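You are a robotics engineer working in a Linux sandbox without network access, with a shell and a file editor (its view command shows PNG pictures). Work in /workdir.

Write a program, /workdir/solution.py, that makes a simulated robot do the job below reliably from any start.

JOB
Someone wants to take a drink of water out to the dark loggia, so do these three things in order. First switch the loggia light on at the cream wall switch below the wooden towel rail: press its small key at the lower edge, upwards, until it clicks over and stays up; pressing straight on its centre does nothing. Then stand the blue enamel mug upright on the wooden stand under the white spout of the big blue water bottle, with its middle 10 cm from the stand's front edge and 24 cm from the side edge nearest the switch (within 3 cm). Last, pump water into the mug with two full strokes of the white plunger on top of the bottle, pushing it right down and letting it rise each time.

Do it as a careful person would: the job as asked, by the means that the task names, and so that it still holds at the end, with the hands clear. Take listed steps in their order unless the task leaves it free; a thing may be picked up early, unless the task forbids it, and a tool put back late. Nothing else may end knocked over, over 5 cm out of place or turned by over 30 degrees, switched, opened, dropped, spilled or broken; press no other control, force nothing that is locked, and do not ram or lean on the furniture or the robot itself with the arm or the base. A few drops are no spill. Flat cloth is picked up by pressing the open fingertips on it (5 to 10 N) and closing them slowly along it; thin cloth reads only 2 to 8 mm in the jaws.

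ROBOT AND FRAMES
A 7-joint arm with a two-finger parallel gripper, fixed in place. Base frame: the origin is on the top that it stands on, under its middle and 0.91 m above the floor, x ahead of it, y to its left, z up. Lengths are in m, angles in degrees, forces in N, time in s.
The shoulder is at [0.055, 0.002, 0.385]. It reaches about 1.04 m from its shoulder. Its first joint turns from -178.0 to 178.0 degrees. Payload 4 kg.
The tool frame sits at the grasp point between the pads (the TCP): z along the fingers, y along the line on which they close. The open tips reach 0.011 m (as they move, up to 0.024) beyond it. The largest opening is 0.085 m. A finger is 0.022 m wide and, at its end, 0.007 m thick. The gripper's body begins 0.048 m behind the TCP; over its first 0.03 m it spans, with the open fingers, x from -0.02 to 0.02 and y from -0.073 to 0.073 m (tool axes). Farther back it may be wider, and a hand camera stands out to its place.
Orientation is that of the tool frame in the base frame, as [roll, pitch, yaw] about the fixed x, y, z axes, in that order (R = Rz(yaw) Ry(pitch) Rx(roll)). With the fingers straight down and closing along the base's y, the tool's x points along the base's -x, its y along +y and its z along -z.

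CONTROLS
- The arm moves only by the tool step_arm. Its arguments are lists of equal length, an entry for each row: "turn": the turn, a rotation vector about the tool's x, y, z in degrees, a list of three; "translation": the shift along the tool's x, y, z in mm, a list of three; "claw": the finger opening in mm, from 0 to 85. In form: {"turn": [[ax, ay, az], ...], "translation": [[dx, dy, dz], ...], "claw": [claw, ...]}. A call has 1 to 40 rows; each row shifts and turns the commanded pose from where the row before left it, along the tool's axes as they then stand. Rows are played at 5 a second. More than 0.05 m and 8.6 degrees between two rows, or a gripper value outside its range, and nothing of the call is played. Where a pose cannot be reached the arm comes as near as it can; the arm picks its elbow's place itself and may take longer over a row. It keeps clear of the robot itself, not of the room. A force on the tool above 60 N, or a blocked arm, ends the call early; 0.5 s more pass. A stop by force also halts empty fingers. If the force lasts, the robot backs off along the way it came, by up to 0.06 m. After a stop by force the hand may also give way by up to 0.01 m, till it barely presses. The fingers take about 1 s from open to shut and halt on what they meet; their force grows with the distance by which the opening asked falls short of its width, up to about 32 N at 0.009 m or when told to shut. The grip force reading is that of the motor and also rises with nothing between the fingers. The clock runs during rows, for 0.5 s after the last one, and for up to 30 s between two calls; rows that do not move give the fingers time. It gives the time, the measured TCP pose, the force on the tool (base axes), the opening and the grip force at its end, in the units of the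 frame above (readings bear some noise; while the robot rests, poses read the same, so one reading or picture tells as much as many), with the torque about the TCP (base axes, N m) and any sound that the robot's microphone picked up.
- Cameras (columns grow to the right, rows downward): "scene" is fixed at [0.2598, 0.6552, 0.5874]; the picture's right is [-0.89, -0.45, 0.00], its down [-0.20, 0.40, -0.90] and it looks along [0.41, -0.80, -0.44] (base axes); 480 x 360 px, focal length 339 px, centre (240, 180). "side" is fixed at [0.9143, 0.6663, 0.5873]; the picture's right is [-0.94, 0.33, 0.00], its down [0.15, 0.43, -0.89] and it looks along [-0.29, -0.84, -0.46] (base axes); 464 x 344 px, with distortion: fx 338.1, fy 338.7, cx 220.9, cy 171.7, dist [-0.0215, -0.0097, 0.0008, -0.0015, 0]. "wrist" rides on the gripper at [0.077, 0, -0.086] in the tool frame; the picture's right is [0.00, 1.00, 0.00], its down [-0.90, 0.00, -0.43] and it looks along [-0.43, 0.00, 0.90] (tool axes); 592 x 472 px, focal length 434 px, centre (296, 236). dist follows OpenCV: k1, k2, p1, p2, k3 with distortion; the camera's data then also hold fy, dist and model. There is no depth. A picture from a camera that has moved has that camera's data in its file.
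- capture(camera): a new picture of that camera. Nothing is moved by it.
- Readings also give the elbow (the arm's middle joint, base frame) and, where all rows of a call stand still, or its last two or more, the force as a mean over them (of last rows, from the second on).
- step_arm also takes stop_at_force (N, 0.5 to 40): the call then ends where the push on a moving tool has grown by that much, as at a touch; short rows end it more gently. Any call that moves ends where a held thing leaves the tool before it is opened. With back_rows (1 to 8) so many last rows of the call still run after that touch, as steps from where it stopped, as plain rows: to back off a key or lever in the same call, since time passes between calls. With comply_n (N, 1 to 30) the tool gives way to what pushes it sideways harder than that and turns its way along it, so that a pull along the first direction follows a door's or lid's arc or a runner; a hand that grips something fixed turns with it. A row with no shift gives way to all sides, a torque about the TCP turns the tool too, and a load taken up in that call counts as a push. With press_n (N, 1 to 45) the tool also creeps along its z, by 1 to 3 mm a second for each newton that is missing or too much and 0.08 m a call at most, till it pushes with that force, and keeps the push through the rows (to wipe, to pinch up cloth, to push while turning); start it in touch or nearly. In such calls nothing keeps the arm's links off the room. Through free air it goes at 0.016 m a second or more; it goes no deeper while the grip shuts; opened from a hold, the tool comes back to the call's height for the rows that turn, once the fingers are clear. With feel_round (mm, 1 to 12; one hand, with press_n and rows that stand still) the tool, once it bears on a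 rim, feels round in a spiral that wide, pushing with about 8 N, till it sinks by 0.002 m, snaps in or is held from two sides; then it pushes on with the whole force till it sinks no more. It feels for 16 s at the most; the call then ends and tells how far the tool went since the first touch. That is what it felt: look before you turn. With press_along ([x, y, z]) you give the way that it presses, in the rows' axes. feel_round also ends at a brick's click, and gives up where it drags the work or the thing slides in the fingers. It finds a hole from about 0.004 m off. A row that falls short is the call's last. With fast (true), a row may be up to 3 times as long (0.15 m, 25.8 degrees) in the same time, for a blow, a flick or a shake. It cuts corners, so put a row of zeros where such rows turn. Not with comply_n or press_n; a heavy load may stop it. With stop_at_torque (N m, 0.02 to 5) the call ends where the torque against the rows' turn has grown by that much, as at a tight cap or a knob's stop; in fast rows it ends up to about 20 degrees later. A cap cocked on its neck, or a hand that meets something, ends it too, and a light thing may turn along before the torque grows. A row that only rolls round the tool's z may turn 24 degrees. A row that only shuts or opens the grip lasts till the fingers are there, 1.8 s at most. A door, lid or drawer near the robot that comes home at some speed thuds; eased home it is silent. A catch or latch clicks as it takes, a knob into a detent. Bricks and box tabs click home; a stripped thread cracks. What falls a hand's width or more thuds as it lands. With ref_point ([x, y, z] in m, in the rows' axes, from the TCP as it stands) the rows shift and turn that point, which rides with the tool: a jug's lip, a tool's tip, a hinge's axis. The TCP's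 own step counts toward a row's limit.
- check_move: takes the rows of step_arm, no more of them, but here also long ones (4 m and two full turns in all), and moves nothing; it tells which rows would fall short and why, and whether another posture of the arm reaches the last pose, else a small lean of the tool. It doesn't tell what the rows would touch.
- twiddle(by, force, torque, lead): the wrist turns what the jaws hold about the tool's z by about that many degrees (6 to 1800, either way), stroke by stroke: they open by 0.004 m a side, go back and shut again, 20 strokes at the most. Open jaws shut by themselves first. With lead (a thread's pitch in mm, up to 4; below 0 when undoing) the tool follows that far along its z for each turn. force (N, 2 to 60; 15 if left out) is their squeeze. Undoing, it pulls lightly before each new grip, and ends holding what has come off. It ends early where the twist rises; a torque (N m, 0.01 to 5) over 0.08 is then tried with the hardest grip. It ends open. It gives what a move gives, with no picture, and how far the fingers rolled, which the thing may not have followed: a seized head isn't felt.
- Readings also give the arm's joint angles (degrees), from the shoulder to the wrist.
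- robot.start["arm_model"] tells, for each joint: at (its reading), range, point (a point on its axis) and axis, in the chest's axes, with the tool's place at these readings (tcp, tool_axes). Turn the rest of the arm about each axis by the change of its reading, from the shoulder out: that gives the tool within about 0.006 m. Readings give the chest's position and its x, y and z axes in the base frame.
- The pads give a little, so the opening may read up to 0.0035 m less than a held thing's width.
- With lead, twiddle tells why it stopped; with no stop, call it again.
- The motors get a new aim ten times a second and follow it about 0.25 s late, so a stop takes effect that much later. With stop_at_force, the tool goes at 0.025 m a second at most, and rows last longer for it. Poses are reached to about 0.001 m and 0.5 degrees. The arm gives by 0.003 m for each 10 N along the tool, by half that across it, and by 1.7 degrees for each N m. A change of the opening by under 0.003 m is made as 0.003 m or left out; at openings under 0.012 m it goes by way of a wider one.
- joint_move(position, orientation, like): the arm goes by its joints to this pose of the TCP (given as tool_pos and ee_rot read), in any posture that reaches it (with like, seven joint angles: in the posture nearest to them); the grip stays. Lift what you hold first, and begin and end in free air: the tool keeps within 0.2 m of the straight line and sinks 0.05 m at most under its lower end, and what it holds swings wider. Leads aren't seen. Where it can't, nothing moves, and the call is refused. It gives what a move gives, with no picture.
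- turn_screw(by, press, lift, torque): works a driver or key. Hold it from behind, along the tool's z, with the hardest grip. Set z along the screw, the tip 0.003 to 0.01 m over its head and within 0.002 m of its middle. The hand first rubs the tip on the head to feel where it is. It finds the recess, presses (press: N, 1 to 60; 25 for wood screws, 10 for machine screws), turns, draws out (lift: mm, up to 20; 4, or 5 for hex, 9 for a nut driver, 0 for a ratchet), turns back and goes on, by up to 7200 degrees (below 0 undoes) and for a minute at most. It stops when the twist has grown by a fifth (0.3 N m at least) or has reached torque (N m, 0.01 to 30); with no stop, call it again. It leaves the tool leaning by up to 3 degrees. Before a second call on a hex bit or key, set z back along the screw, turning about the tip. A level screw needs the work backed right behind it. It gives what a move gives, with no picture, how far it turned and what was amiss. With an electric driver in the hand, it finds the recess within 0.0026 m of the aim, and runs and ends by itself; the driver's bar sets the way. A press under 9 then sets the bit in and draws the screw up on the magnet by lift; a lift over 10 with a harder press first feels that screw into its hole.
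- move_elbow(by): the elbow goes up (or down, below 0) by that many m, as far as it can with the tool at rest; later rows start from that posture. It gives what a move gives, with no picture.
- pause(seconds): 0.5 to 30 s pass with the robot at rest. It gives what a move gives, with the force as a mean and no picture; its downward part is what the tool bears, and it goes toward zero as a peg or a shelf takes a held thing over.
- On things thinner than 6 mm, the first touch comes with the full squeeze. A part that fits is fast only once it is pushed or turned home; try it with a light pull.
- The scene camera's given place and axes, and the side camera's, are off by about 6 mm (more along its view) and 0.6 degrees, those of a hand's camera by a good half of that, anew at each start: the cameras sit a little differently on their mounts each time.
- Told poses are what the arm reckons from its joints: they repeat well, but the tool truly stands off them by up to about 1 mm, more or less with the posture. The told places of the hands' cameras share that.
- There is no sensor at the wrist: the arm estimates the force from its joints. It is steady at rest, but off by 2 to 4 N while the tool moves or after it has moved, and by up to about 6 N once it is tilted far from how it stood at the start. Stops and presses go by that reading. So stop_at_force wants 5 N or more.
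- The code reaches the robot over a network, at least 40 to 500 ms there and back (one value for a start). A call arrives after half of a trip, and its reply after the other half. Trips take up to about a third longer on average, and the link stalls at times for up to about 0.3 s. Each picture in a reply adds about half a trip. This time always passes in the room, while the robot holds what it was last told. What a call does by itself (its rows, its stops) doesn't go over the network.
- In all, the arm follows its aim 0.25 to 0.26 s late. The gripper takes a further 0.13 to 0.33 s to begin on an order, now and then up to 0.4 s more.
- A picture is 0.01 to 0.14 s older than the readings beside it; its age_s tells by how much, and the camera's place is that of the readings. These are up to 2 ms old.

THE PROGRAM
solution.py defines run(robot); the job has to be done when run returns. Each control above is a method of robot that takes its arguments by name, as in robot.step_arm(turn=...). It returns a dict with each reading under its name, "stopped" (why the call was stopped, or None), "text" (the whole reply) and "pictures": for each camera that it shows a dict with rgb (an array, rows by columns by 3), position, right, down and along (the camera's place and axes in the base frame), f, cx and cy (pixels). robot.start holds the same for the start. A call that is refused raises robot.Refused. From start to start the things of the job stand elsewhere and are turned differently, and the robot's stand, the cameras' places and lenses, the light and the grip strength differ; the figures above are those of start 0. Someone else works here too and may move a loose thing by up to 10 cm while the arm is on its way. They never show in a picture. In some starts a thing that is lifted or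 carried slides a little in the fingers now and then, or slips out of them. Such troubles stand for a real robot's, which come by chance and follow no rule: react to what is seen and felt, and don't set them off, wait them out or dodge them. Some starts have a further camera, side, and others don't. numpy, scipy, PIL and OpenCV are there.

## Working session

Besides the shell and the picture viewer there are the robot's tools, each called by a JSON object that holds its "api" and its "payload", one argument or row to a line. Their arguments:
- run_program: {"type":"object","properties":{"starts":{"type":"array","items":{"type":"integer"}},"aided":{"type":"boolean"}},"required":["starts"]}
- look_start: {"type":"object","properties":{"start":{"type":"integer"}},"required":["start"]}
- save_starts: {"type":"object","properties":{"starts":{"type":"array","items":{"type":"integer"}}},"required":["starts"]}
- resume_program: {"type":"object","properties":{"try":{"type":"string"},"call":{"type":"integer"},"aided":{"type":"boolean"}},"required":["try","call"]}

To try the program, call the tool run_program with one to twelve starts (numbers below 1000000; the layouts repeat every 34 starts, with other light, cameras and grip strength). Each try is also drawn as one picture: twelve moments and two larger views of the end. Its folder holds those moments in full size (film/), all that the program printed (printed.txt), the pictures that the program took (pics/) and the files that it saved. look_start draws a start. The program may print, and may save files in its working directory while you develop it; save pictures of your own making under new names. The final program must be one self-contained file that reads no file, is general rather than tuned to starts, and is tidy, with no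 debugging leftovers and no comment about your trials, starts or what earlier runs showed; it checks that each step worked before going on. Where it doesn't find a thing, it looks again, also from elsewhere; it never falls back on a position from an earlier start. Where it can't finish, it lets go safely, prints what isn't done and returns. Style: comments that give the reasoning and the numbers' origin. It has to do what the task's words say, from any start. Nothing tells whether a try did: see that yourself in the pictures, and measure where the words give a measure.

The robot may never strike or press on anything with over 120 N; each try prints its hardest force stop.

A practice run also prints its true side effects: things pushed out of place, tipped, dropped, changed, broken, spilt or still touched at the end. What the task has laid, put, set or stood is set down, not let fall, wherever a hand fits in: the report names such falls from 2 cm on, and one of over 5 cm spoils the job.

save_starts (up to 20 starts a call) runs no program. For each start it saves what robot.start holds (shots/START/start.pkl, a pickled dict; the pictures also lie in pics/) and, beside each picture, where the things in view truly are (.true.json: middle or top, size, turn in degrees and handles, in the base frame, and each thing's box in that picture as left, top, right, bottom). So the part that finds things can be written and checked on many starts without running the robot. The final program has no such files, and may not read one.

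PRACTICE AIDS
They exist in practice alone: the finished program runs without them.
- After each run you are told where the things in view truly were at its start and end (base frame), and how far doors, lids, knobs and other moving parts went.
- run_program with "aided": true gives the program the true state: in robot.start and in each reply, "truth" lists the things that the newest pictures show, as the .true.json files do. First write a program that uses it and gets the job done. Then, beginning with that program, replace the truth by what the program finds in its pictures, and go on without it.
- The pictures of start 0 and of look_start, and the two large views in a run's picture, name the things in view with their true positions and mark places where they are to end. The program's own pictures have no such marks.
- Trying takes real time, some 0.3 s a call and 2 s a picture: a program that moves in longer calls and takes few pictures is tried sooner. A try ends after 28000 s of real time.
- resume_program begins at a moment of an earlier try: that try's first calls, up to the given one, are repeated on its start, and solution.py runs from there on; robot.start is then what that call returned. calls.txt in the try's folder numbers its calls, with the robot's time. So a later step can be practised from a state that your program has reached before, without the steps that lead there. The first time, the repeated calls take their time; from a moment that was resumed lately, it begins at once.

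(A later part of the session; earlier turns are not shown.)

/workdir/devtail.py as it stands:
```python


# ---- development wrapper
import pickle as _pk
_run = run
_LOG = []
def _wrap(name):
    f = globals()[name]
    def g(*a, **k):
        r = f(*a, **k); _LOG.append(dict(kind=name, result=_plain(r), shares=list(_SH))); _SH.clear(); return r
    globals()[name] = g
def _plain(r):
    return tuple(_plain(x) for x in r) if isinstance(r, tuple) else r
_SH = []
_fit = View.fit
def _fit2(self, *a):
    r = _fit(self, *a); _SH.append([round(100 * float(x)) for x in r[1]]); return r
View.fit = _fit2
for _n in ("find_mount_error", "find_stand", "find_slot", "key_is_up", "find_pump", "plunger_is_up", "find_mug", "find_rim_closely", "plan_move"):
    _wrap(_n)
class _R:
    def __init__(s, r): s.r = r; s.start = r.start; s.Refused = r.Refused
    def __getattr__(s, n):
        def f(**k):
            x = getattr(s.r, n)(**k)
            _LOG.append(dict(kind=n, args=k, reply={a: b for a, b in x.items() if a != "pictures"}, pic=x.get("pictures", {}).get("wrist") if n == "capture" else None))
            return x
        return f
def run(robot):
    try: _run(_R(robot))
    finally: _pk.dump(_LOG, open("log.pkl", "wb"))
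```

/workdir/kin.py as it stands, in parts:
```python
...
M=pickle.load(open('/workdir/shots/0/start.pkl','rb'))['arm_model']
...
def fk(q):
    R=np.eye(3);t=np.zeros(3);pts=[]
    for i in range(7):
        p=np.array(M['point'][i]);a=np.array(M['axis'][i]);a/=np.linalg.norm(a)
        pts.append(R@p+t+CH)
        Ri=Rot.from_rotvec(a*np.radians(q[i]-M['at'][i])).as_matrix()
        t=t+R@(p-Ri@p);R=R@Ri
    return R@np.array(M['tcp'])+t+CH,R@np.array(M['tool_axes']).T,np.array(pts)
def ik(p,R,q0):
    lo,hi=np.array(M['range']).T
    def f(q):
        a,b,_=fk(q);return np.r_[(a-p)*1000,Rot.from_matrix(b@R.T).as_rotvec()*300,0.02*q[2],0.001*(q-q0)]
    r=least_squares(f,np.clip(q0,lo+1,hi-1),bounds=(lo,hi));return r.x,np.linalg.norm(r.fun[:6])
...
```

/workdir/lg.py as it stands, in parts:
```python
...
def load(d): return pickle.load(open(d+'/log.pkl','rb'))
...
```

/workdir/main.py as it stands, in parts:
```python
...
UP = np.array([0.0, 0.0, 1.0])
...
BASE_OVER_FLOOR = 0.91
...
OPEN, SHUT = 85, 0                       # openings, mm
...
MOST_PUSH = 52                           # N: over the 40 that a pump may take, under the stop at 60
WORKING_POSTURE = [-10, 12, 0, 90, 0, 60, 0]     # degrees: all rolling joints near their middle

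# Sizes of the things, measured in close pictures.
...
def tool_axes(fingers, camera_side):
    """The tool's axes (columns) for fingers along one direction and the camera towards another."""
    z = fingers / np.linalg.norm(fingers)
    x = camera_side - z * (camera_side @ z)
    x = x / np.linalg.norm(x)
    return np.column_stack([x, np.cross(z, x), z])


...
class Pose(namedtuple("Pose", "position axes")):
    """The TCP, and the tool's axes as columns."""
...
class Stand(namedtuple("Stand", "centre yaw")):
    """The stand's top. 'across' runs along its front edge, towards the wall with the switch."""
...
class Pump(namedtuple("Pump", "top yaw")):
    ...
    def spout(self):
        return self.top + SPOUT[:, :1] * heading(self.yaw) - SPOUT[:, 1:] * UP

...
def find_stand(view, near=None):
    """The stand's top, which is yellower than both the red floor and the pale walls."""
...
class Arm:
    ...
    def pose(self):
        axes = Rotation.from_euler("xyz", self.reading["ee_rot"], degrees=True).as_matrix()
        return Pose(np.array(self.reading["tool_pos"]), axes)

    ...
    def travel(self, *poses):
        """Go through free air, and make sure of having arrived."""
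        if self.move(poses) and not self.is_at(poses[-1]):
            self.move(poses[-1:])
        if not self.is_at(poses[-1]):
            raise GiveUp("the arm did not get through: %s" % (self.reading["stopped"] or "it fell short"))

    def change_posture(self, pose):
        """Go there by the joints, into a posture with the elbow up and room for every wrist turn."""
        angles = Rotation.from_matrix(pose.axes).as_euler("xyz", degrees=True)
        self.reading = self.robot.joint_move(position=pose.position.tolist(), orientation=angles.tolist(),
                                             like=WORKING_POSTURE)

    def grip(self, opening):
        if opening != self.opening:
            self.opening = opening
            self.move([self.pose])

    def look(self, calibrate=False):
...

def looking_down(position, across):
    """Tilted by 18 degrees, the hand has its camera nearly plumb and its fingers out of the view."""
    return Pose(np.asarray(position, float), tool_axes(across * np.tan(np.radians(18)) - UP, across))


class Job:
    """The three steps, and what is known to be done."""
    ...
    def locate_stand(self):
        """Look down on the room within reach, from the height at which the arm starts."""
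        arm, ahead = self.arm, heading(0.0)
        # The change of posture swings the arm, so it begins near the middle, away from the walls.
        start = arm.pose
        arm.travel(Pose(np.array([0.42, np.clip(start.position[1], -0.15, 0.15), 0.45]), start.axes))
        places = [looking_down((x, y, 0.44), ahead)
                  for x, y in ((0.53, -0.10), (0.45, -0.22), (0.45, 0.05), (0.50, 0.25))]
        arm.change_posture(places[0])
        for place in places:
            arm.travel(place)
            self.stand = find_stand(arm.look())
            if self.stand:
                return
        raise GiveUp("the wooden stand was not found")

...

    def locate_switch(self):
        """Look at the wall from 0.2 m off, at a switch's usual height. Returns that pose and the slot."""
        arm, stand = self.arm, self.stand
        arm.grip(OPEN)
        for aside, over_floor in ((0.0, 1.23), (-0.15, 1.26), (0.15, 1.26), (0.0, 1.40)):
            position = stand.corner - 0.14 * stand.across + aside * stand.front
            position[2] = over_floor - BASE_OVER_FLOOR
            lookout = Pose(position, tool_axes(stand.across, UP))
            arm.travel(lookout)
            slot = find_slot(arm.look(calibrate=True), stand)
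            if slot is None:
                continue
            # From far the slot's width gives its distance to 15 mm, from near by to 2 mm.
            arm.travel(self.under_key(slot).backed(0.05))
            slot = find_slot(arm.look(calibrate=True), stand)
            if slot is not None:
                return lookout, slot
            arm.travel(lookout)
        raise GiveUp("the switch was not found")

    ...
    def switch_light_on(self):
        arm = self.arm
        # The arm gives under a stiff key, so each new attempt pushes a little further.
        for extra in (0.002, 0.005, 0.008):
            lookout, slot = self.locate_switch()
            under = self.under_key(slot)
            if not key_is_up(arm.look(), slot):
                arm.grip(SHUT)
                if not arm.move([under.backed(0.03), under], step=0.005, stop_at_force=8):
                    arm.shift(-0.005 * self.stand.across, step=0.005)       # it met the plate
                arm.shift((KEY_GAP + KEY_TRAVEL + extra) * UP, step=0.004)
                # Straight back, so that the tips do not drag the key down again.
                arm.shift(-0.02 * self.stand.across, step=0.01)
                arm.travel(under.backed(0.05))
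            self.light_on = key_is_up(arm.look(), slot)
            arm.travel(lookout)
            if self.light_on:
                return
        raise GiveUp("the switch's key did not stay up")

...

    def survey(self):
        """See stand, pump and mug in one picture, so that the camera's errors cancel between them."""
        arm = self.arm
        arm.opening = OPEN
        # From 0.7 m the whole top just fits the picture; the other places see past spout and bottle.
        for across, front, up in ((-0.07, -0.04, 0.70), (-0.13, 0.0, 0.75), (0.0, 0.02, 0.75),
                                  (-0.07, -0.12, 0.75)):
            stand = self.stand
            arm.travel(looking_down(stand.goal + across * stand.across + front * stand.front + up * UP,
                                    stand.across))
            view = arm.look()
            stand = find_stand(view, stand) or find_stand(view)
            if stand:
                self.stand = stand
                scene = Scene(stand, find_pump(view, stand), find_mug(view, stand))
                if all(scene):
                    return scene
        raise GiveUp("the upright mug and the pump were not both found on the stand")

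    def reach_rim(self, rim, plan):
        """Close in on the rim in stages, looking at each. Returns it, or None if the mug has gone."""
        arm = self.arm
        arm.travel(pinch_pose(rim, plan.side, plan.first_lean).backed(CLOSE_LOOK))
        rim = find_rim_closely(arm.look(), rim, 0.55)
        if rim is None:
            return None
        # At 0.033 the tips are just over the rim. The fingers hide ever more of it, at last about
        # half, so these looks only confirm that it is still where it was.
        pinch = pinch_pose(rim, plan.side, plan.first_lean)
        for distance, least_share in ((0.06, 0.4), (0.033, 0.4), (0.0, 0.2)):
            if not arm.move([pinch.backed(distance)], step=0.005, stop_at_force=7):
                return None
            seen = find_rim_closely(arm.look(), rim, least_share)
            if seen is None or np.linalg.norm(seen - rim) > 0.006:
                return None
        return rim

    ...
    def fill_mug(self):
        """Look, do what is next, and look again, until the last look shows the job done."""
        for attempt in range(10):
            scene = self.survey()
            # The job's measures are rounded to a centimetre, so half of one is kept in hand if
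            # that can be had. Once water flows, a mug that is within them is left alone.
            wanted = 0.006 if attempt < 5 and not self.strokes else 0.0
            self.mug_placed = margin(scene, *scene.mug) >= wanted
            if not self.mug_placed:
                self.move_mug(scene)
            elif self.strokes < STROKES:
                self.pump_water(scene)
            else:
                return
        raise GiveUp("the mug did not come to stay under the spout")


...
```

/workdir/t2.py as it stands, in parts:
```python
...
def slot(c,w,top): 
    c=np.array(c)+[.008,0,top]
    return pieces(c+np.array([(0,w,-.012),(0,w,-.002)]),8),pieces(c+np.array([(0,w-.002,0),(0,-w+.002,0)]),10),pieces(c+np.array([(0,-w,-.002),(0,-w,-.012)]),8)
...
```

```bash
cd /workdir && cat views_tail.py t11.py t13.py t10.py lg.py; ls; ls runs | tail -5
```

```text
import pickle as _pk
def run(robot):
    job = Job(robot); arm = job.arm; D = []
    def c(tag):
        r = robot.capture(camera="wrist")
        D.append(dict(tag=tag, pic=r["pictures"]["wrist"], truth={t["name"]: t for t in r["truth"]}, reading={k: v for k, v in arm.reading.items() if k != "pictures"}, err=arm.mount_error))
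    def views(name):
        st = job.stand; arm.opening = OPEN
        for k, (a, f, u, pf) in enumerate(((-.07, -.04, .70, -.04), (-.07, .12, .70, -.08), (-.07, .08, .70, -.08), (-.15, .12, .70, -.08), (.03, .12, .70, -.08), (-.07, .2, .65, -.08))):
            p = st.goal + a * st.across + f * st.front + u * UP
            arm.travel(Pose(p, tool_axes(st.goal + .16 * st.across + pf * st.front - p, st.across))); c(f"{name}{k}")
    try:
        job.locate_stand()
        for k, (x, y) in enumerate(((0.45, -0.22), (0.45, 0.05), (0.50, 0.25))):
            arm.travel(looking_down((x, y, .44), heading(0.))); c(f"over{k}")
        st = job.stand
        for k, (aside, over_floor) in enumerate(((0.0, 1.23), (-0.15, 1.26), (0.15, 1.26), (0.0, 1.40))):
            position = st.corner - 0.14 * st.across + aside * st.front; position[2] = over_floor - BASE_OVER_FLOOR
            arm.travel(Pose(position, tool_axes(st.across, UP))); c(f"far{k}")
        job.switch_light_on(); views("before")
        job.move_mug(job.survey()); views("after")
    finally:
        _pk.dump(D, open("views.pkl", "wb"))
import pickle,glob,numpy as np,collections
import main as M
from main import *
from ds import mug_true
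np.set_printoptions(precision=1,suppress=True,linewidth=250)
log=[];_f=M.View.fit
def fit(self,*a):
    r=_f(self,*a);log.append(np.round(np.array(r[1])*100));return r
M.View.fit=fit
A=collections.defaultdict(list)
for f in sorted(glob.glob('views/*')):
    D=pickle.load(open(f,'rb'));T={}
    for d in D:T.update(d['truth'])
    g=np.array(T['water pump cup spot']['top']);ST=Stand(g-[0,.115,0],0);gw=g+[-.001,.004,0];pl=np.array(T['water pump plunger']['handles'][0]);o=f[-7:-4]+' '
    for d in D:
        v=View(d['pic'],d['err']);t=d['tag']
        if t.startswith('over'):
            s=find_stand(v);o+=' %s:%s'%(t,s and round(np.linalg.norm(s.goal-gw)*1000))
        elif t.startswith('far'):
            s=find_slot(v,ST);o+=' %s:%s%s'%(t,s is not None,np.round(d['reading']['joint angles']).astype(int).tolist())
        else:
            s=find_stand(v,ST);a=log[-1];p=s and find_pump(v,s);b=log[-1];m=s and find_mug(v,s);c=log[-1]
            if not(s and p and m):print(f,t,'missing',bool(s),bool(p),bool(m),a,b,c);continue
            mt,y=mug_true(d);e=m.rim-mt+[0,0,.002]
            A[t].append([*a,*b,*c,*((s.goal-gw-e)*1000)[:2],*((p.outlet-pl-[0,.175,0]-e)*1000)[:2],e[2]*1000,np.degrees(wrap(m.handle-y))])
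    print(o)
for t,a in A.items(): a=np.array(a);print(t,len(a),'min shares',a[:,:6].min(0),'max err goal,outlet,z,handle',abs(a[:,6:]).max(0))
import pickle,glob,numpy as np
import main as M
from main import *
np.set_printoptions(precision=3,suppress=True,linewidth=250)
log=[];_f=M.View.fit
def fit(self,*a):
    r=_f(self,*a);log.append(r);return r
M.View.fit=fit
for f in sorted(glob.glob('views/*')):
    D=pickle.load(open(f,'rb'));T={}
    for d in D:T.update(d['truth'])
    g=np.array(T['water pump cup spot']['top'])
    for d in D:
        if d['tag'] in('over0','over1','over2','far0'):
            v=View(d['pic'],d['err']);s=find_stand(v);x=log[-1][0];print(d['tag'],round(np.linalg.norm(Stand(x[:3],x[3]).goal-g)*1000),round(log[-2][1][0]*100),round(log[-1][1][0]*100),x[2:],end=' | ')
    print()
import pickle,glob,numpy as np,cv2,sys,collections
import main as M
from main import *
from multiprocessing import Pool
from scipy.spatial.transform import Rotation as R
def aug(p,rng,k):
    I=p['rgb'].astype(np.float32)
    g=np.exp(rng.uniform(-.5,.35)*k)*np.exp(rng.uniform(-.1,.1,3)*k)
    sg=rng.uniform(.01,1.0)*k+.01
    I=cv2.GaussianBlur(I,(0,0),sg)*g+rng.normal(0,rng.uniform(0,4)*k,I.shape)
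    q=dict(p);q['rgb']=np.clip(I,0,255).astype(np.uint8);return q,(g.round(2).tolist(),round(sg,1))
def one(f):
    L=pickle.load(open(f,'rb'));rng=np.random.default_rng(abs(hash(f))%2**32);out=[];err=np.zeros(4);k=0;stand=None;inner=[];n=0
    for i,e in enumerate(L):
        K=e['kind']
        if K=='capture': pic,desc=aug(e['pic'],rng,float(sys.argv[1]));raw=e['pic']
        elif 'reply' in e: rd=e['reply']
        if 'result' not in e: continue
        r=e['result']
        if K=='plan_move':k=0;continue
        v=View(pic,err);ok=None
        if K=='find_mount_error':
            x=find_mount_error(View(pic,np.zeros(4)),Pose(np.array(rd['tool_pos']),R.from_euler('xyz',rd['ee_rot'],degrees=True).as_matrix()),rd['gripper_width']);ok=x is not None and np.linalg.norm((x-r)[:3])<.002;err=r
        if K=='find_stand':
            x=find_stand(v,stand);stand=Stand(*r);ok=x is not None and np.linalg.norm(x.goal-stand.goal)<.005
        if K=='find_slot':
            x=find_slot(v,stand);slot=r;n+=1;ok=x is not None and np.linalg.norm(x-r)<(.015 if n==1 else .003)
        if K=='key_is_up': x=key_is_up(v,slot);ok=x==r
        if K=='find_pump':
            x=find_pump(v,stand);pump=Pump(*r);ok=x is not None and np.linalg.norm(x.outlet-pump.outlet)<.003
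        if K=='plunger_is_up': x=plunger_is_up(v,pump);ok=x==r
        if K=='find_mug' and r is not None:
            x=find_mug(v,stand);mug=Mug(*r);rim=mug.rim;ok=x is not None and np.linalg.norm(x.rim-mug.rim)<.003 and abs(wrap(x.handle-mug.handle))<.15
            w=View(raw,err);inner.append(np.sort(w.value_at(w.wood,arc(mug.rim,.7*RIM_RADIUS,count=8)[:,0]))[-2])
        if K=='find_rim_closely' and r is not None:
            K+=str(k);x=find_rim_closely(v,rim,(.55,.4,.4,.2)[k]);ok=x is not None and np.linalg.norm(x-(r if k==0 else rim))<.006
            if k==0:rim=r
            k+=1
        if ok is not None: out.append((K,ok,f[-7:-4],x is None,desc))
    return out,max(inner)
if __name__=='__main__':
    Rr=Pool(2).map(one,sorted(glob.glob(sys.argv[2])));C=collections.Counter();print('inner wood',np.round(sorted(r[1] for r in Rr),3)[-8:])
    for o,_ in Rr:
        for K,ok,*rest in o:
            C[K,ok]+=1
            if not ok:print(K,*rest)
    print({k[0]:C[k[0],True] for k in C})
import pickle,sys,glob,numpy as np
np.set_printoptions(precision=4,suppress=True,linewidth=250)
def load(d): return pickle.load(open(d+'/log.pkl','rb'))
def show(d,a=0,b=999):
    n=0
    for e in load(d):
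        if 'reply' in e:
            n+=1;r=e['reply']
            if e['kind']=='capture' or not a<=n<=b: continue
            k=e['args'];print(n,r['time_s'],e['kind'][:5],len(k.get('claw',[])),k.get('claw',[0])[0],r['tool_pos'],'F',r['contact_force'],'w',r['gripper_width'],np.round(r['joint angles']).astype(int),r.get('heard') or '',(r['stopped'] or '')[:70])
        elif a<=n<=b: print('   ',e['kind'],e['result'],e['shares'])
if __name__=='__main__': show(sys.argv[1],*map(int,sys.argv[2:]))
aided1.py
aided2.py
data
dbg
devtail.py
ds.py
geo.py
kin.py
lg.py
lib_x.py
logs
main.py
main_v1.py
mont.py
pics
runs
shots
solution.py
st.py
start0
summ.py
t1.py
t10.py
t11.py
t12.py
t13.py
t2.py
t3.py
t4.py
t5.py
t6.py
t7.py
t8.py
t9.py
v1.py
v2.py
views
views_tail.py
012_start172
012_start179
012_start182
012_start186
012_start187
```

```bash
cd /workdir && cat > t14.py <<'E'
import pickle,glob,numpy as np,sys
for f in sorted(glob.glob(sys.argv[1])):
    L=pickle.load(open(f,'rb'));out=[];last=None;prev=None
    for e in L:
        if 'reply' in e and e['kind']!='capture':
            r=e['reply'];p=r['tool_pos'];level=abs(r['ee_rot'][1])>60
            ph='level' if level else 'low' if p[2]<-.1 else 'high' if p[2]>.3 else 'pump' if p[1]<-.2 else 'gate'
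            if e['kind']=='joint_move':ph='JM%.0fs'%(r['time_s']-prev['time_s'])
            if ph!=last: out.append(ph[:5]+str(np.round(r['joint angles']).astype(int).tolist()).replace(' ',''))
            last=ph;prev=r
    print(f[-7:-4],' '.join(out[1:2]+out[2:4]+out[5:6]+out[-3:]))
E
python3 t14.py 'logs/01*'; python3 -c "
import kin,numpy as np;print(np.array(kin.M['range']))"
```

```text
137 JM7s[-20,11,-6,91,-4,61,16] high[-20,11,-6,90,-4,61,15] level[-34,66,-43,127,11,-87,38] gate[7,38,-16,118,49,47,28] high[-35,16,-16,97,-2,50,22] pump[-34,55,-8,61,8,65,26] high[-35,16,-15,96,-2,52,22]
138 JM10s[-20,11,-5,91,-4,60,16] high[-20,11,-5,90,-4,61,16] level[-12,57,-23,126,-1,-91,19] gate[4,56,-13,69,13,81,2] high[-19,15,-4,98,-4,50,17] pump[-23,55,0,61,-1,64,24] high[-20,15,-4,98,-5,50,18]
140 JM7s[-20,11,-6,91,-3,61,15] high[-20,11,-6,90,-4,61,16] level[-20,60,-32,129,3,-94,27] gate[14,38,-16,116,45,49,26] high[-30,14,-16,100,-1,49,16] pump[-31,52,-9,68,8,61,22] high[-31,15,-17,99,-1,50,16]
141 JM8s[-17,11,-2,91,-5,61,17] high[-17,11,-2,90,-5,61,16] level[-6,56,-16,118,-2,-84,13] gate[7,60,-12,62,17,85,9] high[-16,20,-2,91,-5,52,17] pump[-21,61,2,46,-2,73,23] high[-16,20,-2,91,-5,52,16]
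142 JM9s[-21,11,-7,91,-3,61,15] high[-21,11,-7,91,-3,61,15] level[-40,72,-50,136,14,-94,49] gate[-2,47,-23,96,28,67,5] high[32,45,105,106,120,-86,-100] pump[1,71,81,73,111,-87,-110] high[32,45,105,106,119,-85,-99]
143 JM7s[-18,11,-4,91,-4,61,16] high[-18,11,-4,91,-4,61,16] level[-37,68,-47,127,11,-85,42] gate[9,43,-13,103,34,57,26] high[-28,17,-6,95,-7,52,27] pump[-28,55,0,60,0,64,29] high[-28,17,-6,96,-6,51,26]
144 JM9s[-19,11,-4,90,-4,61,16] high[-18,11,-4,91,-4,61,16] level[-36,68,-46,127,10,-87,42] gate[7,47,-11,91,24,66,20] high[-26,16,-3,96,-8,51,27] pump[-27,56,2,59,-2,66,30] high[-26,16,-4,96,-8,51,27]
145 JM7s[-18,11,-3,91,-4,61,16] high[-18,11,-3,91,-4,61,16] level[-34,66,-43,128,10,-88,38] gate[11,39,-18,115,46,50,26] high[-37,17,-18,97,-1,50,20] pump[-33,53,-11,66,10,62,21] high[-38,17,-20,96,0,50,20]
146 JM8s[-19,11,-5,90,-4,61,16] high[-19,11,-5,90,-4,61,16] level[-34,66,-43,128,10,-88,39] gate[9,37,-15,118,47,47,29] high[30,42,94,98,121,-80,-109] pump[-3,70,74,64,115,-85,-117] high[30,42,94,99,121,-80,-109]
147 JM9s[-18,11,-4,91,-4,61,15] high[-19,11,-4,90,-5,61,17] level[-37,67,-45,126,12,-85,42] gate[-1,54,-11,75,14,77,6] high[-27,16,-5,95,-7,52,27] pump[-28,57,1,56,-1,67,29] high[-28,16,-5,96,-7,51,27]
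148 JM10s[-21,11,-7,90,-3,61,15] high[-21,11,-7,90,-4,61,16] level[-26,68,-43,136,5,-103,40] gate[14,36,-20,124,47,47,18] high[44,38,102,109,126,-76,-109] pump[4,65,73,81,118,-79,-110] high[45,37,103,110,126,-75,-110]
149 JM8s[-24,11,-10,90,-2,61,15] high[-24,11,-10,91,-2,61,15] level[-32,64,-39,125,10,-86,34] gate[5,38,-18,117,49,48,30] high[-34,18,-15,94,-2,52,21] pump[-34,56,-8,59,8,66,26] high[-35,18,-17,93,-1,53,20]
150 JM7s[-23,11,-10,90,-3,61,15] high[-23,11,-10,90,-2,61,14] level[-36,66,-44,128,12,-87,40] gate[9,38,-19,117,48,50,26] high[-40,17,-21,96,0,51,21] pump[-34,54,-13,65,12,62,21] high[-40,18,-21,96,0,51,21]
151 JM9s[-23,11,-10,90,-3,61,15] high[-23,11,-10,91,-2,61,14] level[-27,61,-33,118,8,-81,28] gate[8,42,-18,108,46,53,32] high[-34,23,-19,88,3,53,15] pump[-30,60,-11,50,10,70,21] high[-34,23,-20,88,3,52,15]
152 JM8s[-20,11,-6,91,-3,61,15] high[-20,11,-6,91,-3,61,15] level[-38,70,-48,136,12,-95,47] gate[-4,51,-20,86,20,72,-2] high[33,47,108,106,118,-88,-100] pump[0,72,81,70,109,-88,-112] high[32,47,107,106,118,-88,-99]
153 JM7s[-19,11,-5,91,-4,61,16] high[-19,11,-5,90,-4,61,15] level[-25,60,-31,117,8,-80,25] gate[2,58,-13,66,19,82,12] high[-23,22,-4,87,-5,54,22] pump[-26,65,1,39,-1,76,27] high[-24,22,-4,87,-6,54,23]
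154 JM8s[-17,11,-2,91,-5,61,16] high[-17,11,-2,91,-4,61,16] level[-12,57,-23,127,-1,-92,19] gate[3,55,-14,74,14,78,0] high[-18,14,-2,99,-6,50,20] pump[-23,53,3,64,-2,63,25] high[-18,14,-2,99,-5,50,19]
155 JM8s[-20,11,-6,91,-4,61,16] high[-20,11,-6,91,-4,61,16] level[-5,55,-14,128,-3,-92,12] gate[-2,57,-26,73,23,81,-7] high[39,44,99,101,120,-80,-113] pump[4,70,75,65,114,-86,-122] high[39,43,98,101,121,-80,-114]
156 JM8s[-17,11,-3,90,-4,61,16] high[-17,11,-3,91,-5,60,17] level[-36,68,-46,126,10,-86,42] gate[6,52,-5,79,13,73,14] high[-22,17,1,95,-10,52,29] pump[-25,57,6,56,-5,68,31] high[-23,17,0,95,-9,52,27]
157 JM10s[-21,11,-7,90,-4,61,15] high[-21,11,-7,90,-3,61,15] level[-24,60,-30,118,7,-81,25] gate[2,58,-12,65,19,82,13] high[-24,22,-6,87,-4,54,21] pump[-26,65,-1,38,0,77,26] high[-25,22,-6,88,-5,54,22]
158 JM10s[-17,11,-3,90,-5,61,16] high[-17,11,-3,91,-4,61,16] level[-34,66,-43,126,10,-87,39] gate[3,54,-5,73,10,78,9] high[-28,16,-6,96,-7,51,26] pump[-27,58,1,54,0,68,28] high[-27,16,-5,96,-7,51,25]
159 JM10s[-17,11,-2,91,-5,61,17] high[-17,11,-2,91,-5,61,17] level[-39,71,-48,135,13,-95,48] gate[-5,50,-19,86,20,72,-1] high[32,43,103,105,120,-84,-101] pump[0,70,78,70,113,-86,-113] high[32,43,103,105,121,-84,-101]
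160 JM10s[-20,11,-6,91,-4,61,15] high[-20,11,-6,90,-4,61,15] level[-35,66,-44,127,11,-87,39] gate[0,53,-11,76,14,76,6] high[-25,16,-2,97,-8,51,28] pump[-27,56,3,58,-3,66,30] high[-25,16,-3,97,-8,51,27]
161 JM9s[-19,11,-5,91,-4,61,16] high[-19,11,-5,91,-4,61,16] level[-7,55,-16,125,-2,-90,13] gate[10,43,-28,111,48,58,20] high[-34,17,-23,97,3,50,11] pump[-31,51,-15,71,14,60,14] high[-34,16,-23,97,3,50,10]
[[-175.  175.]
 [-126.  126.]
 [-175.  175.]
 [   2.  145.]
 [-175.  175.]
 [-117.  117.]
 [-175.  175.]]
```

```bash
cd /workdir && cat > t15.py <<'E'
import kin,numpy as np
from main import *
np.set_printoptions(precision=3,suppress=True,linewidth=200)
for gx in (.55,.65):
  for gy in (-.123,-.073):
    st=Stand(np.array([gx,gy-.115,-.325]),0.)
    for aside,of in ((0,1.23),(-.15,1.26),(.15,1.26),(0,1.40)):
        p=st.corner-.14*st.across+aside*st.front;p[2]=of-.91
        ql,e=kin.ik(p,tool_axes(st.across,UP),np.array([0,55,0,125,0,-90,0.]))
        sv=looking_down(st.goal-.07*st.across-.04*st.front+.7*UP,st.across)
        qs,e2=kin.ik(sv.position,sv.axes,np.array(WORKING_POSTURE,float))
        P=np.array([kin.fk(q)[0] for q in np.linspace(ql,qs,21)])
        print(gx,gy,aside,of,ql.round(),round(e,1),'x over lookout %.3f'%(P[:,0].max()-p[0]),'zmin %.3f zmax %.3f'%(P[:,2].min(),P[:,2].max()))
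E
python3 t15.py
```

```text
0.55 -0.123 0 1.23 [  -4.   55.    0.  137.    4. -102.    1.] 0.0 x over lookout 0.028 zmin 0.271 zmax 0.375
0.55 -0.123 -0.15 1.26 [-31.  48.   0. 129.  31. -88.  -1.] 0.0 x over lookout 0.012 zmin 0.303 zmax 0.375
0.55 -0.123 0.15 1.26 [ 25.  48.  -0. 133. -25. -91.  -0.] 0.0 x over lookout 0.043 zmin 0.296 zmax 0.375
0.55 -0.123 0 1.4 [ -4.  21.   0. 135.   5. -66.  -2.] 0.0 x over lookout 0.010 zmin 0.361 zmax 0.490
0.55 -0.073 0 1.23 [   6.   55.   -0.  137.   -6. -101.   -1.] 0.0 x over lookout 0.032 zmin 0.277 zmax 0.375
0.55 -0.073 -0.15 1.26 [-23.  48.   0. 134.  23. -92.   1.] 0.0 x over lookout 0.017 zmin 0.302 zmax 0.375
0.55 -0.073 0.15 1.26 [ 33.  48.  -0. 128. -33. -87.   2.] 0.0 x over lookout 0.044 zmin 0.308 zmax 0.375
0.55 -0.073 0 1.4 [  6.  21.  -0. 135.  -7. -66.   3.] 0.0 x over lookout 0.012 zmin 0.364 zmax 0.490
0.65 -0.123 0 1.23 [ -3.  54.   0. 119.   3. -83.  -0.] 0.0 x over lookout 0.024 zmin 0.285 zmax 0.375
0.65 -0.123 -0.15 1.26 [-24.  51.   0. 113.  25. -75.  -7.] 0.0 x over lookout 0.012 zmin 0.314 zmax 0.375
0.65 -0.123 0.15 1.26 [ 19.  50.  -0. 115. -19. -76.   5.] 0.0 x over lookout 0.036 zmin 0.308 zmax 0.375
0.65 -0.123 0 1.4 [ -3.  29.   0. 117.   4. -56.  -2.] 0.0 x over lookout 0.009 zmin 0.365 zmax 0.490
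0.65 -0.073 0 1.23 [  4.  54.  -0. 119.  -5. -83.   1.] 0.0 x over lookout 0.026 zmin 0.288 zmax 0.375
0.65 -0.073 -0.15 1.26 [-18.  50.   0. 116.  18. -77.  -4.] 0.0 x over lookout 0.015 zmin 0.312 zmax 0.375
0.65 -0.073 0.15 1.26 [ 25.  51.  -0. 112. -26. -74.   8.] 0.0 x over lookout 0.036 zmin 0.317 zmax 0.375
0.65 -0.073 0 1.4 [  4.  29.  -0. 117.  -5. -56.   3.] 0.0 x over lookout 0.010 zmin 0.367 zmax 0.490
```

```bash
cd /workdir && python3 - <<'E'
import pickle,glob,numpy as np
for f in sorted(glob.glob('views/*')):
    D=pickle.load(open(f,'rb'))
    print(f,[(d['tag'],np.round(d['reading']['joint angles']).astype(int).tolist()) for d in D if d['tag'][:3] in('ove','far')])
E
ls shots | wc -l; ls runs/011_start160 runs/011_start160/film
```

```text
views/012_start170.pkl [('over0', [-34, 8, 4, 94, -13, 64, 42]), ('over1', [-8, -1, -17, 104, 3, 59, -10]), ('over2', [15, 19, -30, 83, 23, 68, -48]), ('far0', [25, 61, 39, 121, -3, -83, -34]), ('far1', [8, 60, 47, 116, 16, -89, -42]), ('far2', [46, 56, 38, 118, -21, -67, -24]), ('far3', [29, 34, 45, 120, 11, -60, -29])]
views/012_start172.pkl [('over0', [-33, 8, 5, 94, -13, 64, 42]), ('over1', [-8, -1, -17, 104, 3, 59, -10]), ('over2', [15, 19, -30, 83, 23, 68, -48]), ('far0', [1, 54, -6, 128, 176, 92, -175])]
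views/012_start179.pkl [('over0', [-36, 8, 1, 94, -12, 64, 42]), ('over1', [-10, 0, -20, 103, 3, 59, -11]), ('over2', [16, 18, -28, 83, 22, 68, -48]), ('far0', [31, 65, 47, 130, -5, -91, -42]), ('far1', [11, 65, 57, 124, 14, -100, -49]), ('far2', [55, 59, 46, 125, -22, -68, -33]), ('far3', [39, 35, 57, 128, 13, -66, -35])]
views/012_start182.pkl [('over0', [-34, 8, 3, 94, -13, 63, 42]), ('over1', [-9, -1, -18, 104, 3, 59, -10]), ('over2', [14, 18, -30, 83, 23, 68, -48]), ('far0', [0, 55, -8, 136, 175, 102, -174])]
views/012_start186.pkl [('over0', [-35, 8, 3, 94, -13, 64, 42]), ('over1', [-9, 0, -18, 103, 3, 60, -10]), ('over2', [15, 18, -29, 84, 22, 68, -48]), ('far0', [32, 69, 52, 138, -5, -101, -48]), ('far1', [10, 70, 64, 130, 15, -112, -54]), ('far2', [59, 60, 50, 135, -22, -75, -40]), ('far3', [43, 34, 68, 137, 19, -73, -38])]
views/012_start187.pkl [('over0', [-37, 8, 0, 94, -12, 63, 41]), ('over1', [-12, 0, -21, 104, 3, 59, -10]), ('over2', [15, 19, -29, 83, 23, 68, -48]), ('far0', [24, 60, 37, 118, -3, -81, -32]), ('far1', [6, 59, 44, 113, 16, -86, -40]), ('far2', [43, 56, 36, 114, -21, -65, -22]), ('far3', [28, 35, 42, 117, 9, -58, -28])]
40
runs/011_start160:
calls.txt
film
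film.png
log.pkl
pics
printed.txt
solution.py

runs/011_start160/film:
00_0s.png
01_18s.png
02_24s.png
03_38s.png
04_51s.png
05_56s.png
06_69s.png
07_76s.png
08_89s.png
09_102s.png
10_107s.png
11_119s.png
```

```bash
cd /workdir && python3 t13.py; python3 - <<'E'
import pickle,glob,numpy as np
A=[]
for f in sorted(glob.glob('logs/01*')):
    L=pickle.load(open(f,'rb'))
    for e in L:
        if e['kind']=='find_stand' : A.append(np.ravel(e['shares']))
A=np.array(A);print(len(A),A.min(0),np.sort(A.sum(1))[:10])
E
```

```text
over0 13 49 61 [-0.323  0.003] | over1 13 46 52 [-0.323  0.003] | over2 748 28 49 [-0.283 -0.002] | far0 1620 41 44 [-0.239 -0.048] | 
over0 6 64 64 [-0.323 -0.005] | over1 7 51 57 [-0.324  0.003] | over2 53 39 60 [-0.324  0.   ] | far0 1708 20 20 [-0.303  0.022] | 
over0 12 59 62 [-0.318  0.002] | over1 14 46 60 [-0.318  0.001] | over2 73 41 52 [-0.322  0.002] | far0 1854 40 31 [-0.361 -0.009] | 
over0 3 78 75 [-0.327 -0.001] | over1 4 78 80 [-0.326  0.001] | over2 50 48 57 [-0.326  0.002] | far0 1879 42 35 [-0.372  0.003] | 
over0 5 81 82 [-0.329 -0.001] | over1 3 72 82 [-0.324 -0.001] | over2 217 26 40 [-0.326  0.007] | far0 1458 32 26 [-0.182 -0.026] | 
over0 9 52 59 [-0.329 -0.003] | over1 10 51 55 [-0.329 -0.002] | over2 785 30 35 [-0.343 -0.011] | far0 1892 39 54 [-0.362 -0.06 ] | 
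104 [50 65] [119 121 121 124 124 124 125 125 126 127]
```

```bash
cd /workdir && python3 - <<'E'
s=open('main.py').read()
def rep(a,b):
    global s
    assert s.count(a)==1,(s.count(a),a)
    s=s.replace(a,b)
rep('''WORKING_POSTURE = [-10, 12, 0, 90, 0, 60, 0]     # degrees: all rolling joints near their middle
''','''# Joint angles (degrees) with the elbow up and all rolling joints near their middle, for fingers
# that point down and for fingers that point at the wall.
DOWN_POSTURE, LEVEL_POSTURE = [-10, 12, 0, 90, 0, 60, 0], [0, 55, 0, 125, 0, -90, 0]
''')
rep('''    def change_posture(self, pose):
        """Go there by the joints, into a posture with the elbow up and room for every wrist turn."""
        angles = Rotation.from_matrix(pose.axes).as_euler("xyz", degrees=True)
        self.reading = self.robot.joint_move(position=pose.position.tolist(), orientation=angles.tolist(),
                                             like=WORKING_POSTURE)
''','''    def swing(self, pose, posture):
        """Go there by the joints. By rows, a wrist that straightens on the way may flip over."""
        angles = Rotation.from_matrix(pose.axes).as_euler("xyz", degrees=True)
        try:
            self.reading = self.robot.joint_move(position=pose.position.tolist(),
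                                                 orientation=angles.tolist(), like=posture)
        except self.robot.Refused:               # any posture is better than not getting there
            self.travel(pose)
''')
rep('''        places = [looking_down((x, y, 0.44), ahead)
                  for x, y in ((0.53, -0.10), (0.45, -0.22), (0.45, 0.05), (0.50, 0.25))]
        arm.change_posture(places[0])
''','''        places = [looking_down((x, y, 0.44), ahead) for x, y in ((0.53, -0.10), (0.45, -0.22), (0.45, 0.05))]
        arm.swing(places[0], DOWN_POSTURE)
''')
rep('''    def locate_switch(self):
        """Look at the wall from 0.2 m off, at a switch's usual height. Returns that pose and the slot."""
        arm, stand = self.arm, self.stand
        arm.grip(OPEN)
        for aside, over_floor in ((0.0, 1.23), (-0.15, 1.26), (0.15, 1.26), (0.0, 1.40)):
            position = stand.corner - 0.14 * stand.across + aside * stand.front
            position[2] = over_floor - BASE_OVER_FLOOR
            lookout = Pose(position, tool_axes(stand.across, UP))
            arm.travel(lookout)
''','''    def wall_lookouts(self):
        """Poses that face the wall from 0.2 m off, at the usual heights of a switch."""
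        stand = self.stand
        foot = (stand.corner - 0.14 * stand.across) * [1, 1, 0] - BASE_OVER_FLOOR * UP
        return [Pose(foot + aside * stand.front + height * UP, tool_axes(stand.across, UP))
                for aside, height in ((0.0, 1.23), (-0.15, 1.26), (0.15, 1.26), (0.0, 1.40))]

    def locate_switch(self):
        """Find the slot, and end close before it. Returns the lookout it was seen from, and the slot."""
        arm, stand = self.arm, self.stand
        arm.grip(OPEN)
        for lookout in self.wall_lookouts():
            arm.travel(lookout)
''')
rep('''        arm = self.arm
        # The arm gives under a stiff key''','''        arm = self.arm
        arm.swing(self.wall_lookouts()[0], LEVEL_POSTURE)
        # The arm gives under a stiff key''')
rep('''    def survey(self):
        """See stand, pump and mug in one picture, so that the camera's errors cancel between them."""
        arm = self.arm
        arm.opening = OPEN
        # From 0.7 m the whole top just fits the picture; the other places see past spout and bottle.
        for across, front, up in ((-0.07, -0.04, 0.70), (-0.13, 0.0, 0.75), (0.0, 0.02, 0.75),
                                  (-0.07, -0.12, 0.75)):
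            stand = self.stand
            arm.travel(looking_down(stand.goal + across * stand.across + front * stand.front + up * UP,
                                    stand.across))
            view = arm.look()
            stand = find_stand(view, stand) or find_stand(view)
''','''    def stand_lookouts(self):
        """Poses 0.7 m up, where the whole top just fits the picture. The later ones see under the spout."""
        stand, poses = self.stand, []
        for across, front, aim in ((-0.07, -0.04, -0.04), (-0.07, 0.08, -0.08),
                                   (-0.15, 0.12, -0.08), (0.03, 0.12, -0.08)):
            position = stand.goal + across * stand.across + front * stand.front + 0.7 * UP
            # The fingers point past the middle, as the camera looks 25 degrees back from them.
            fingers = stand.goal + 0.16 * stand.across + aim * stand.front - position
            poses.append(Pose(position, tool_axes(fingers, stand.across)))
        return poses

    def survey(self):
        """See stand, pump and mug in one picture, so that the camera's errors cancel between them."""
        arm = self.arm
        arm.opening = OPEN
        for lookout in self.stand_lookouts():
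            arm.travel(lookout)
            view = arm.look()
            stand = find_stand(view, self.stand) or find_stand(view)
''')
rep('np.linalg.norm(seen - rim) > 0.006:','np.linalg.norm(seen - rim) > 0.01:')
rep('''        """Look, do what is next, and look again, until the last look shows the job done."""
''','''        """Look, do what is next, and look again, until the last look shows the job done."""
        self.arm.swing(self.stand_lookouts()[0], DOWN_POSTURE)
''')
rep('''def looking_down(position, across):
    """Tilted by 18 degrees, the hand has its camera nearly plumb and its fingers out of the view."""
    return Pose(np.asarray(position, float), tool_axes(across * np.tan(np.radians(18)) - UP, across))


''','')
rep('''        places = [looking_down((x, y, 0.44), ahead) for x, y in ((0.53, -0.10), (0.45, -0.22), (0.45, 0.05))]
''','''        # Tilted by 18 degrees, the hand has its camera nearly plumb and its fingers out of the view.
        axes = tool_axes(ahead * np.tan(np.radians(18)) - UP, ahead)
        places = [Pose(np.array([x, y, 0.44]), axes) for x, y in ((0.53, -0.10), (0.45, -0.22), (0.45, 0.05))]
''')
open('main.py','w').write(s)
E
python3 -c "import main"; awk 'length>108' main.py; cat main.py devtail.py > solution.py
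```

```text
            handle = np.array([rim + HANDLE_REACH * heading(mug.handle + lean - first) for rim, lean in path])
        places = [Pose(np.array([x, y, 0.44]), axes) for x, y in ((0.53, -0.10), (0.45, -0.22), (0.45, 0.05))]
```

{"api": "run_program", "payload": {
  "starts": [162,163,164,165,166,167,168,169]
}}

```text
start 162: the program ran to its end; ended at 129 s after 71 calls; force stops 0; side effects: none; picture: runs/013_start162/film.png
truly, at the start (base frame, m): loggia light switch middle [0.896, 0.0, 0.288], slid to -0.0 (shut 0.0, open 0.014); blue enamel mug middle [0.506, -0.1, -0.285], turned 0.0 degrees; water pump cup spot top [0.6, -0.123, -0.325], turned 0.0 degrees; water pump plunger middle [0.629, -0.3, 0.073], slid to -0.0 (shut 0.0, open 0.03)
truly, at the end (base frame, m): loggia light switch middle [0.896, 0.0, 0.302], slid to 0.014 (shut 0.0, open 0.014); blue enamel mug middle [0.617, -0.116, -0.285], turned 74.0 degrees; water pump cup spot top [0.6, -0.123, -0.325], turned 0.0 degrees; water pump plunger middle [0.629, -0.3, 0.073], slid to -0.0 (shut 0.0, open 0.03); used filter cartridge middle [0.13, -0.3, 0.237], turned -180.0 degrees
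truly, parts that move: loggia light switch slides from 0 (shut) to 14 (open) mm: -0 at the start, -0 to 14 on the way, 14 at the end; water pump plunger slides from 0 (shut) to 30 (open) mm: -0 at the start, -0 to 30 on the way, -0 at the end
solution.py:841: UserWarning: Gimbal lock detected. Setting third angle to zero since it is not possible to uniquely determine all angles.
  job.switch_light_on()
Done: the light is on, and the mug stands under the spout with two strokes of water.

start 163: the program ran to its end; ended at 110 s after 64 calls; force stops 0; side effects: none; picture: runs/013_start163/film.png
truly, at the start (base frame, m): loggia light switch middle [0.846, 0.0, 0.288], slid to -0.0 (shut 0.0, open 0.014); blue enamel mug middle [0.459, -0.1, -0.285], turned 0.0 degrees; water pump cup spot top [0.55, -0.123, -0.325], turned 0.0 degrees; water pump plunger middle [0.582, -0.3, 0.073], slid to -0.0 (shut 0.0, open 0.03)
truly, at the end (base frame, m): loggia light switch middle [0.846, 0.0, 0.302], slid to 0.014 (shut 0.0, open 0.014); blue enamel mug middle [0.56, -0.111, -0.285], turned 112.0 degrees; water pump cup spot top [0.55, -0.123, -0.325], turned 0.0 degrees; water pump plunger middle [0.582, -0.3, 0.073], slid to -0.0 (shut 0.0, open 0.03); used filter cartridge middle [0.08, -0.3, 0.237], turned -180.0 degrees
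truly, parts that move: loggia light switch slides from 0 (shut) to 14 (open) mm: -0 at the start, -0 to 14 on the way, 14 at the end; water pump plunger slides from 0 (shut) to 30 (open) mm: -0 at the start, -0 to 30 on the way, -0 at the end
solution.py:841: UserWarning: Gimbal lock detected. Setting third angle to zero since it is not possible to uniquely determine all angles.
  job.switch_light_on()
Done: the light is on, and the mug stands under the spout with two strokes of water.

start 164: the program ran to its end; ended at 138 s after 64 calls; force stops 0; side effects: none; picture: runs/013_start164/film.png
truly, at the start (base frame, m): loggia light switch middle [0.896, 0.0, 0.288], slid to -0.0 (shut 0.0, open 0.014); blue enamel mug middle [0.509, -0.1, -0.285], turned 0.0 degrees; water pump cup spot top [0.6, -0.123, -0.325], turned 0.0 degrees; water pump plunger middle [0.632, -0.3, 0.073], slid to -0.0 (shut 0.0, open 0.03); painted bread board middle [0.085, -0.456, 0.554], turned 141.0 degrees; used filter cartridge middle [0.13, -0.3, 0.237], turned -180.0 degrees; drip water filter middle [0.13, -0.316, 0.15], turned -180.0 degrees; green jug middle [0.111, -0.289, 0.075], turned 150.0 degrees
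truly, at the end (base frame, m): loggia light switch middle [0.896, 0.0, 0.302], slid to 0.014 (shut 0.0, open 0.014); blue enamel mug middle [0.609, -0.108, -0.285], turned 110.0 degrees; water pump cup spot top [0.6, -0.123, -0.325], turned 0.0 degrees; water pump plunger middle [0.632, -0.3, 0.073], slid to -0.0 (shut 0.0, open 0.03); used filter cartridge middle [0.13, -0.3, 0.237], turned -180.0 degrees
truly, parts that move: loggia light switch slides from 0 (shut) to 14 (open) mm: -0 at the start, -0 to 14 on the way, 14 at the end; water pump plunger slides from 0 (shut) to 30 (open) mm: -0 at the start, -0 to 30 on the way, -0 at the end
solution.py:841: UserWarning: Gimbal lock detected. Setting third angle to zero since it is not possible to uniquely determine all angles.
  job.switch_light_on()
Done: the light is on, and the mug stands under the spout with two strokes of water.

start 165: the program ran to its end; ended at 130 s after 63 calls; force stops 0; side effects: none; picture: runs/013_start165/film.png
truly, at the start (base frame, m): loggia light switch middle [0.846, 0.0, 0.288], slid to -0.0 (shut 0.0, open 0.014); blue enamel mug middle [0.458, -0.1, -0.285], turned 0.0 degrees; water pump cup spot top [0.55, -0.123, -0.325], turned 0.0 degrees; water pump plunger middle [0.581, -0.3, 0.073], slid to -0.0 (shut 0.0, open 0.03)
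truly, at the end (base frame, m): loggia light switch middle [0.846, 0.0, 0.302], slid to 0.014 (shut 0.0, open 0.014); blue enamel mug middle [0.561, -0.109, -0.285], turned 99.0 degrees; water pump cup spot top [0.55, -0.123, -0.325], turned 0.0 degrees; water pump plunger middle [0.581, -0.3, 0.073], slid to -0.0 (shut 0.0, open 0.03); used filter cartridge middle [0.08, -0.3, 0.237], turned -180.0 degrees
truly, parts that move: loggia light switch slides from 0 (shut) to 14 (open) mm: -0 at the start, -0 to 14 on the way, 14 at the end; water pump plunger slides from 0 (shut) to 30 (open) mm: -0 at the start, -0 to 30 on the way, -0 at the end
solution.py:841: UserWarning: Gimbal lock detected. Setting third angle to zero since it is not possible to uniquely determine all angles.
  job.switch_light_on()
Done: the light is on, and the mug stands under the spout with two strokes of water.

start 166: the program ran to its end; ended at 118 s after 64 calls; force stops 0; side effects: none; picture: runs/013_start166/film.png
truly, at the start (base frame, m): loggia light switch middle [0.897, 0.0, 0.288], slid to -0.0 (shut 0.0, open 0.014); blue enamel mug middle [0.499, -0.1, -0.285], turned 0.0 degrees; water pump cup spot top [0.6, -0.123, -0.325], turned 0.0 degrees; water pump plunger middle [0.622, -0.3, 0.073], slid to -0.0 (shut 0.0, open 0.03); painted bread board middle [0.085, -0.456, 0.554], turned 141.0 degrees; used filter cartridge middle [0.13, -0.3, 0.237], turned -180.0 degrees; drip water filter middle [0.13, -0.316, 0.15], turned -180.0 degrees; green jug middle [0.111, -0.289, 0.075], turned 150.0 degrees
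truly, at the end (base frame, m): loggia light switch middle [0.897, 0.0, 0.302], slid to 0.014 (shut 0.0, open 0.014); blue enamel mug middle [0.609, -0.111, -0.285], turned 90.0 degrees; water pump cup spot top [0.6, -0.123, -0.325], turned 0.0 degrees; water pump plunger middle [0.622, -0.3, 0.073], slid to -0.0 (shut 0.0, open 0.03); used filter cartridge middle [0.13, -0.3, 0.237], turned -180.0 degrees
truly, parts that move: loggia light switch slides from 0 (shut) to 14 (open) mm: -0 at the start, -0 to 14 on the way, 14 at the end; water pump plunger slides from 0 (shut) to 30 (open) mm: -0 at the start, -0 to 30 on the way, -0 at the end
solution.py:841: UserWarning: Gimbal lock detected. Setting third angle to zero since it is not possible to uniquely determine all angles.
  job.switch_light_on()
Done: the light is on, and the mug stands under the spout with two strokes of water.

start 167: the program ran to its end; ended at 113 s after 65 calls; force stops 0; side effects: none; picture: runs/013_start167/film.png
truly, at the start (base frame, m): loggia light switch middle [0.896, 0.05, 0.288], slid to -0.0 (shut 0.0, open 0.014); blue enamel mug middle [0.477, -0.035, -0.285], turned 0.0 degrees; water pump cup spot top [0.6, -0.073, -0.325], turned 0.0 degrees; water pump plunger middle [0.6, -0.235, 0.073], slid to -0.0 (shut 0.0, open 0.03); used filter cartridge middle [0.13, -0.25, 0.237], turned -180.0 degrees; painted bread board middle [0.085, -0.406, 0.554], turned 141.0 degrees
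truly, at the end (base frame, m): loggia light switch middle [0.896, 0.05, 0.302], slid to 0.014 (shut 0.0, open 0.014); blue enamel mug middle [0.608, -0.063, -0.285], turned 0.0 degrees; water pump cup spot top [0.6, -0.073, -0.325], turned 0.0 degrees; water pump plunger middle [0.6, -0.235, 0.073], slid to -0.0 (shut 0.0, open 0.03); used filter cartridge middle [0.13, -0.25, 0.237], turned -180.0 degrees
truly, parts that move: loggia light switch slides from 0 (shut) to 14 (open) mm: -0 at the start, -0 to 14 on the way, 14 at the end; water pump plunger slides from 0 (shut) to 30 (open) mm: -0 at the start, -0 to 30 on the way, -0 at the end
solution.py:841: UserWarning: Gimbal lock detected. Setting third angle to zero since it is not possible to uniquely determine all angles.
  job.switch_light_on()
Done: the light is on, and the mug stands under the spout with two strokes of water.

start 168: the program ran to its end; ended at 115 s after 64 calls; force stops 0; side effects: none; picture: runs/013_start168/film.png
truly, at the start (base frame, m): loggia light switch middle [0.896, 0.0, 0.288], slid to -0.0 (shut 0.0, open 0.014); blue enamel mug middle [0.506, -0.1, -0.285], turned 0.0 degrees; water pump cup spot top [0.6, -0.123, -0.325], turned 0.0 degrees; water pump plunger middle [0.629, -0.3, 0.073], slid to -0.0 (shut 0.0, open 0.03)
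truly, at the end (base frame, m): loggia light switch middle [0.896, 0.0, 0.302], slid to 0.014 (shut 0.0, open 0.014); blue enamel mug middle [0.607, -0.112, -0.285], turned 103.0 degrees; water pump cup spot top [0.6, -0.123, -0.325], turned 0.0 degrees; water pump plunger middle [0.629, -0.3, 0.073], slid to -0.0 (shut 0.0, open 0.03)
truly, parts that move: loggia light switch slides from 0 (shut) to 14 (open) mm: -0 at the start, -0 to 14 on the way, 14 at the end; water pump plunger slides from 0 (shut) to 30 (open) mm: -0 at the start, -0 to 30 on the way, -0 at the end
solution.py:841: UserWarning: Gimbal lock detected. Setting third angle to zero since it is not possible to uniquely determine all angles.
  job.switch_light_on()
Done: the light is on, and the mug stands under the spout with two strokes of water.

start 169: the program ran to its end; ended at 119 s after 63 calls; force stops 0; side effects: none; picture: runs/013_start169/film.png
truly, at the start (base frame, m): loggia light switch middle [0.846, 0.0, 0.288], slid to -0.0 (shut 0.0, open 0.014); blue enamel mug middle [0.459, -0.1, -0.285], turned 0.0 degrees; water pump cup spot top [0.55, -0.123, -0.325], turned 0.0 degrees; water pump plunger middle [0.582, -0.3, 0.073], slid to -0.0 (shut 0.0, open 0.03); used filter cartridge middle [0.08, -0.3, 0.237], turned -180.0 degrees
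truly, at the end (base frame, m): loggia light switch middle [0.846, 0.0, 0.302], slid to 0.014 (shut 0.0, open 0.014); blue enamel mug middle [0.561, -0.11, -0.285], turned 101.0 degrees; water pump cup spot top [0.55, -0.123, -0.325], turned 0.0 degrees; water pump plunger middle [0.582, -0.3, 0.073], slid to -0.0 (shut 0.0, open 0.03)
truly, parts that move: loggia light switch slides from 0 (shut) to 14 (open) mm: -0 at the start, -0 to 14 on the way, 14 at the end; water pump plunger slides from 0 (shut) to 30 (open) mm: -0 at the start, -0 to 30 on the way, -0 at the end
solution.py:841: UserWarning: Gimbal lock detected. Setting third angle to zero since it is not possible to uniquely determine all angles.
  job.switch_light_on()
Done: the light is on, and the mug stands under the spout with two strokes of water.
```

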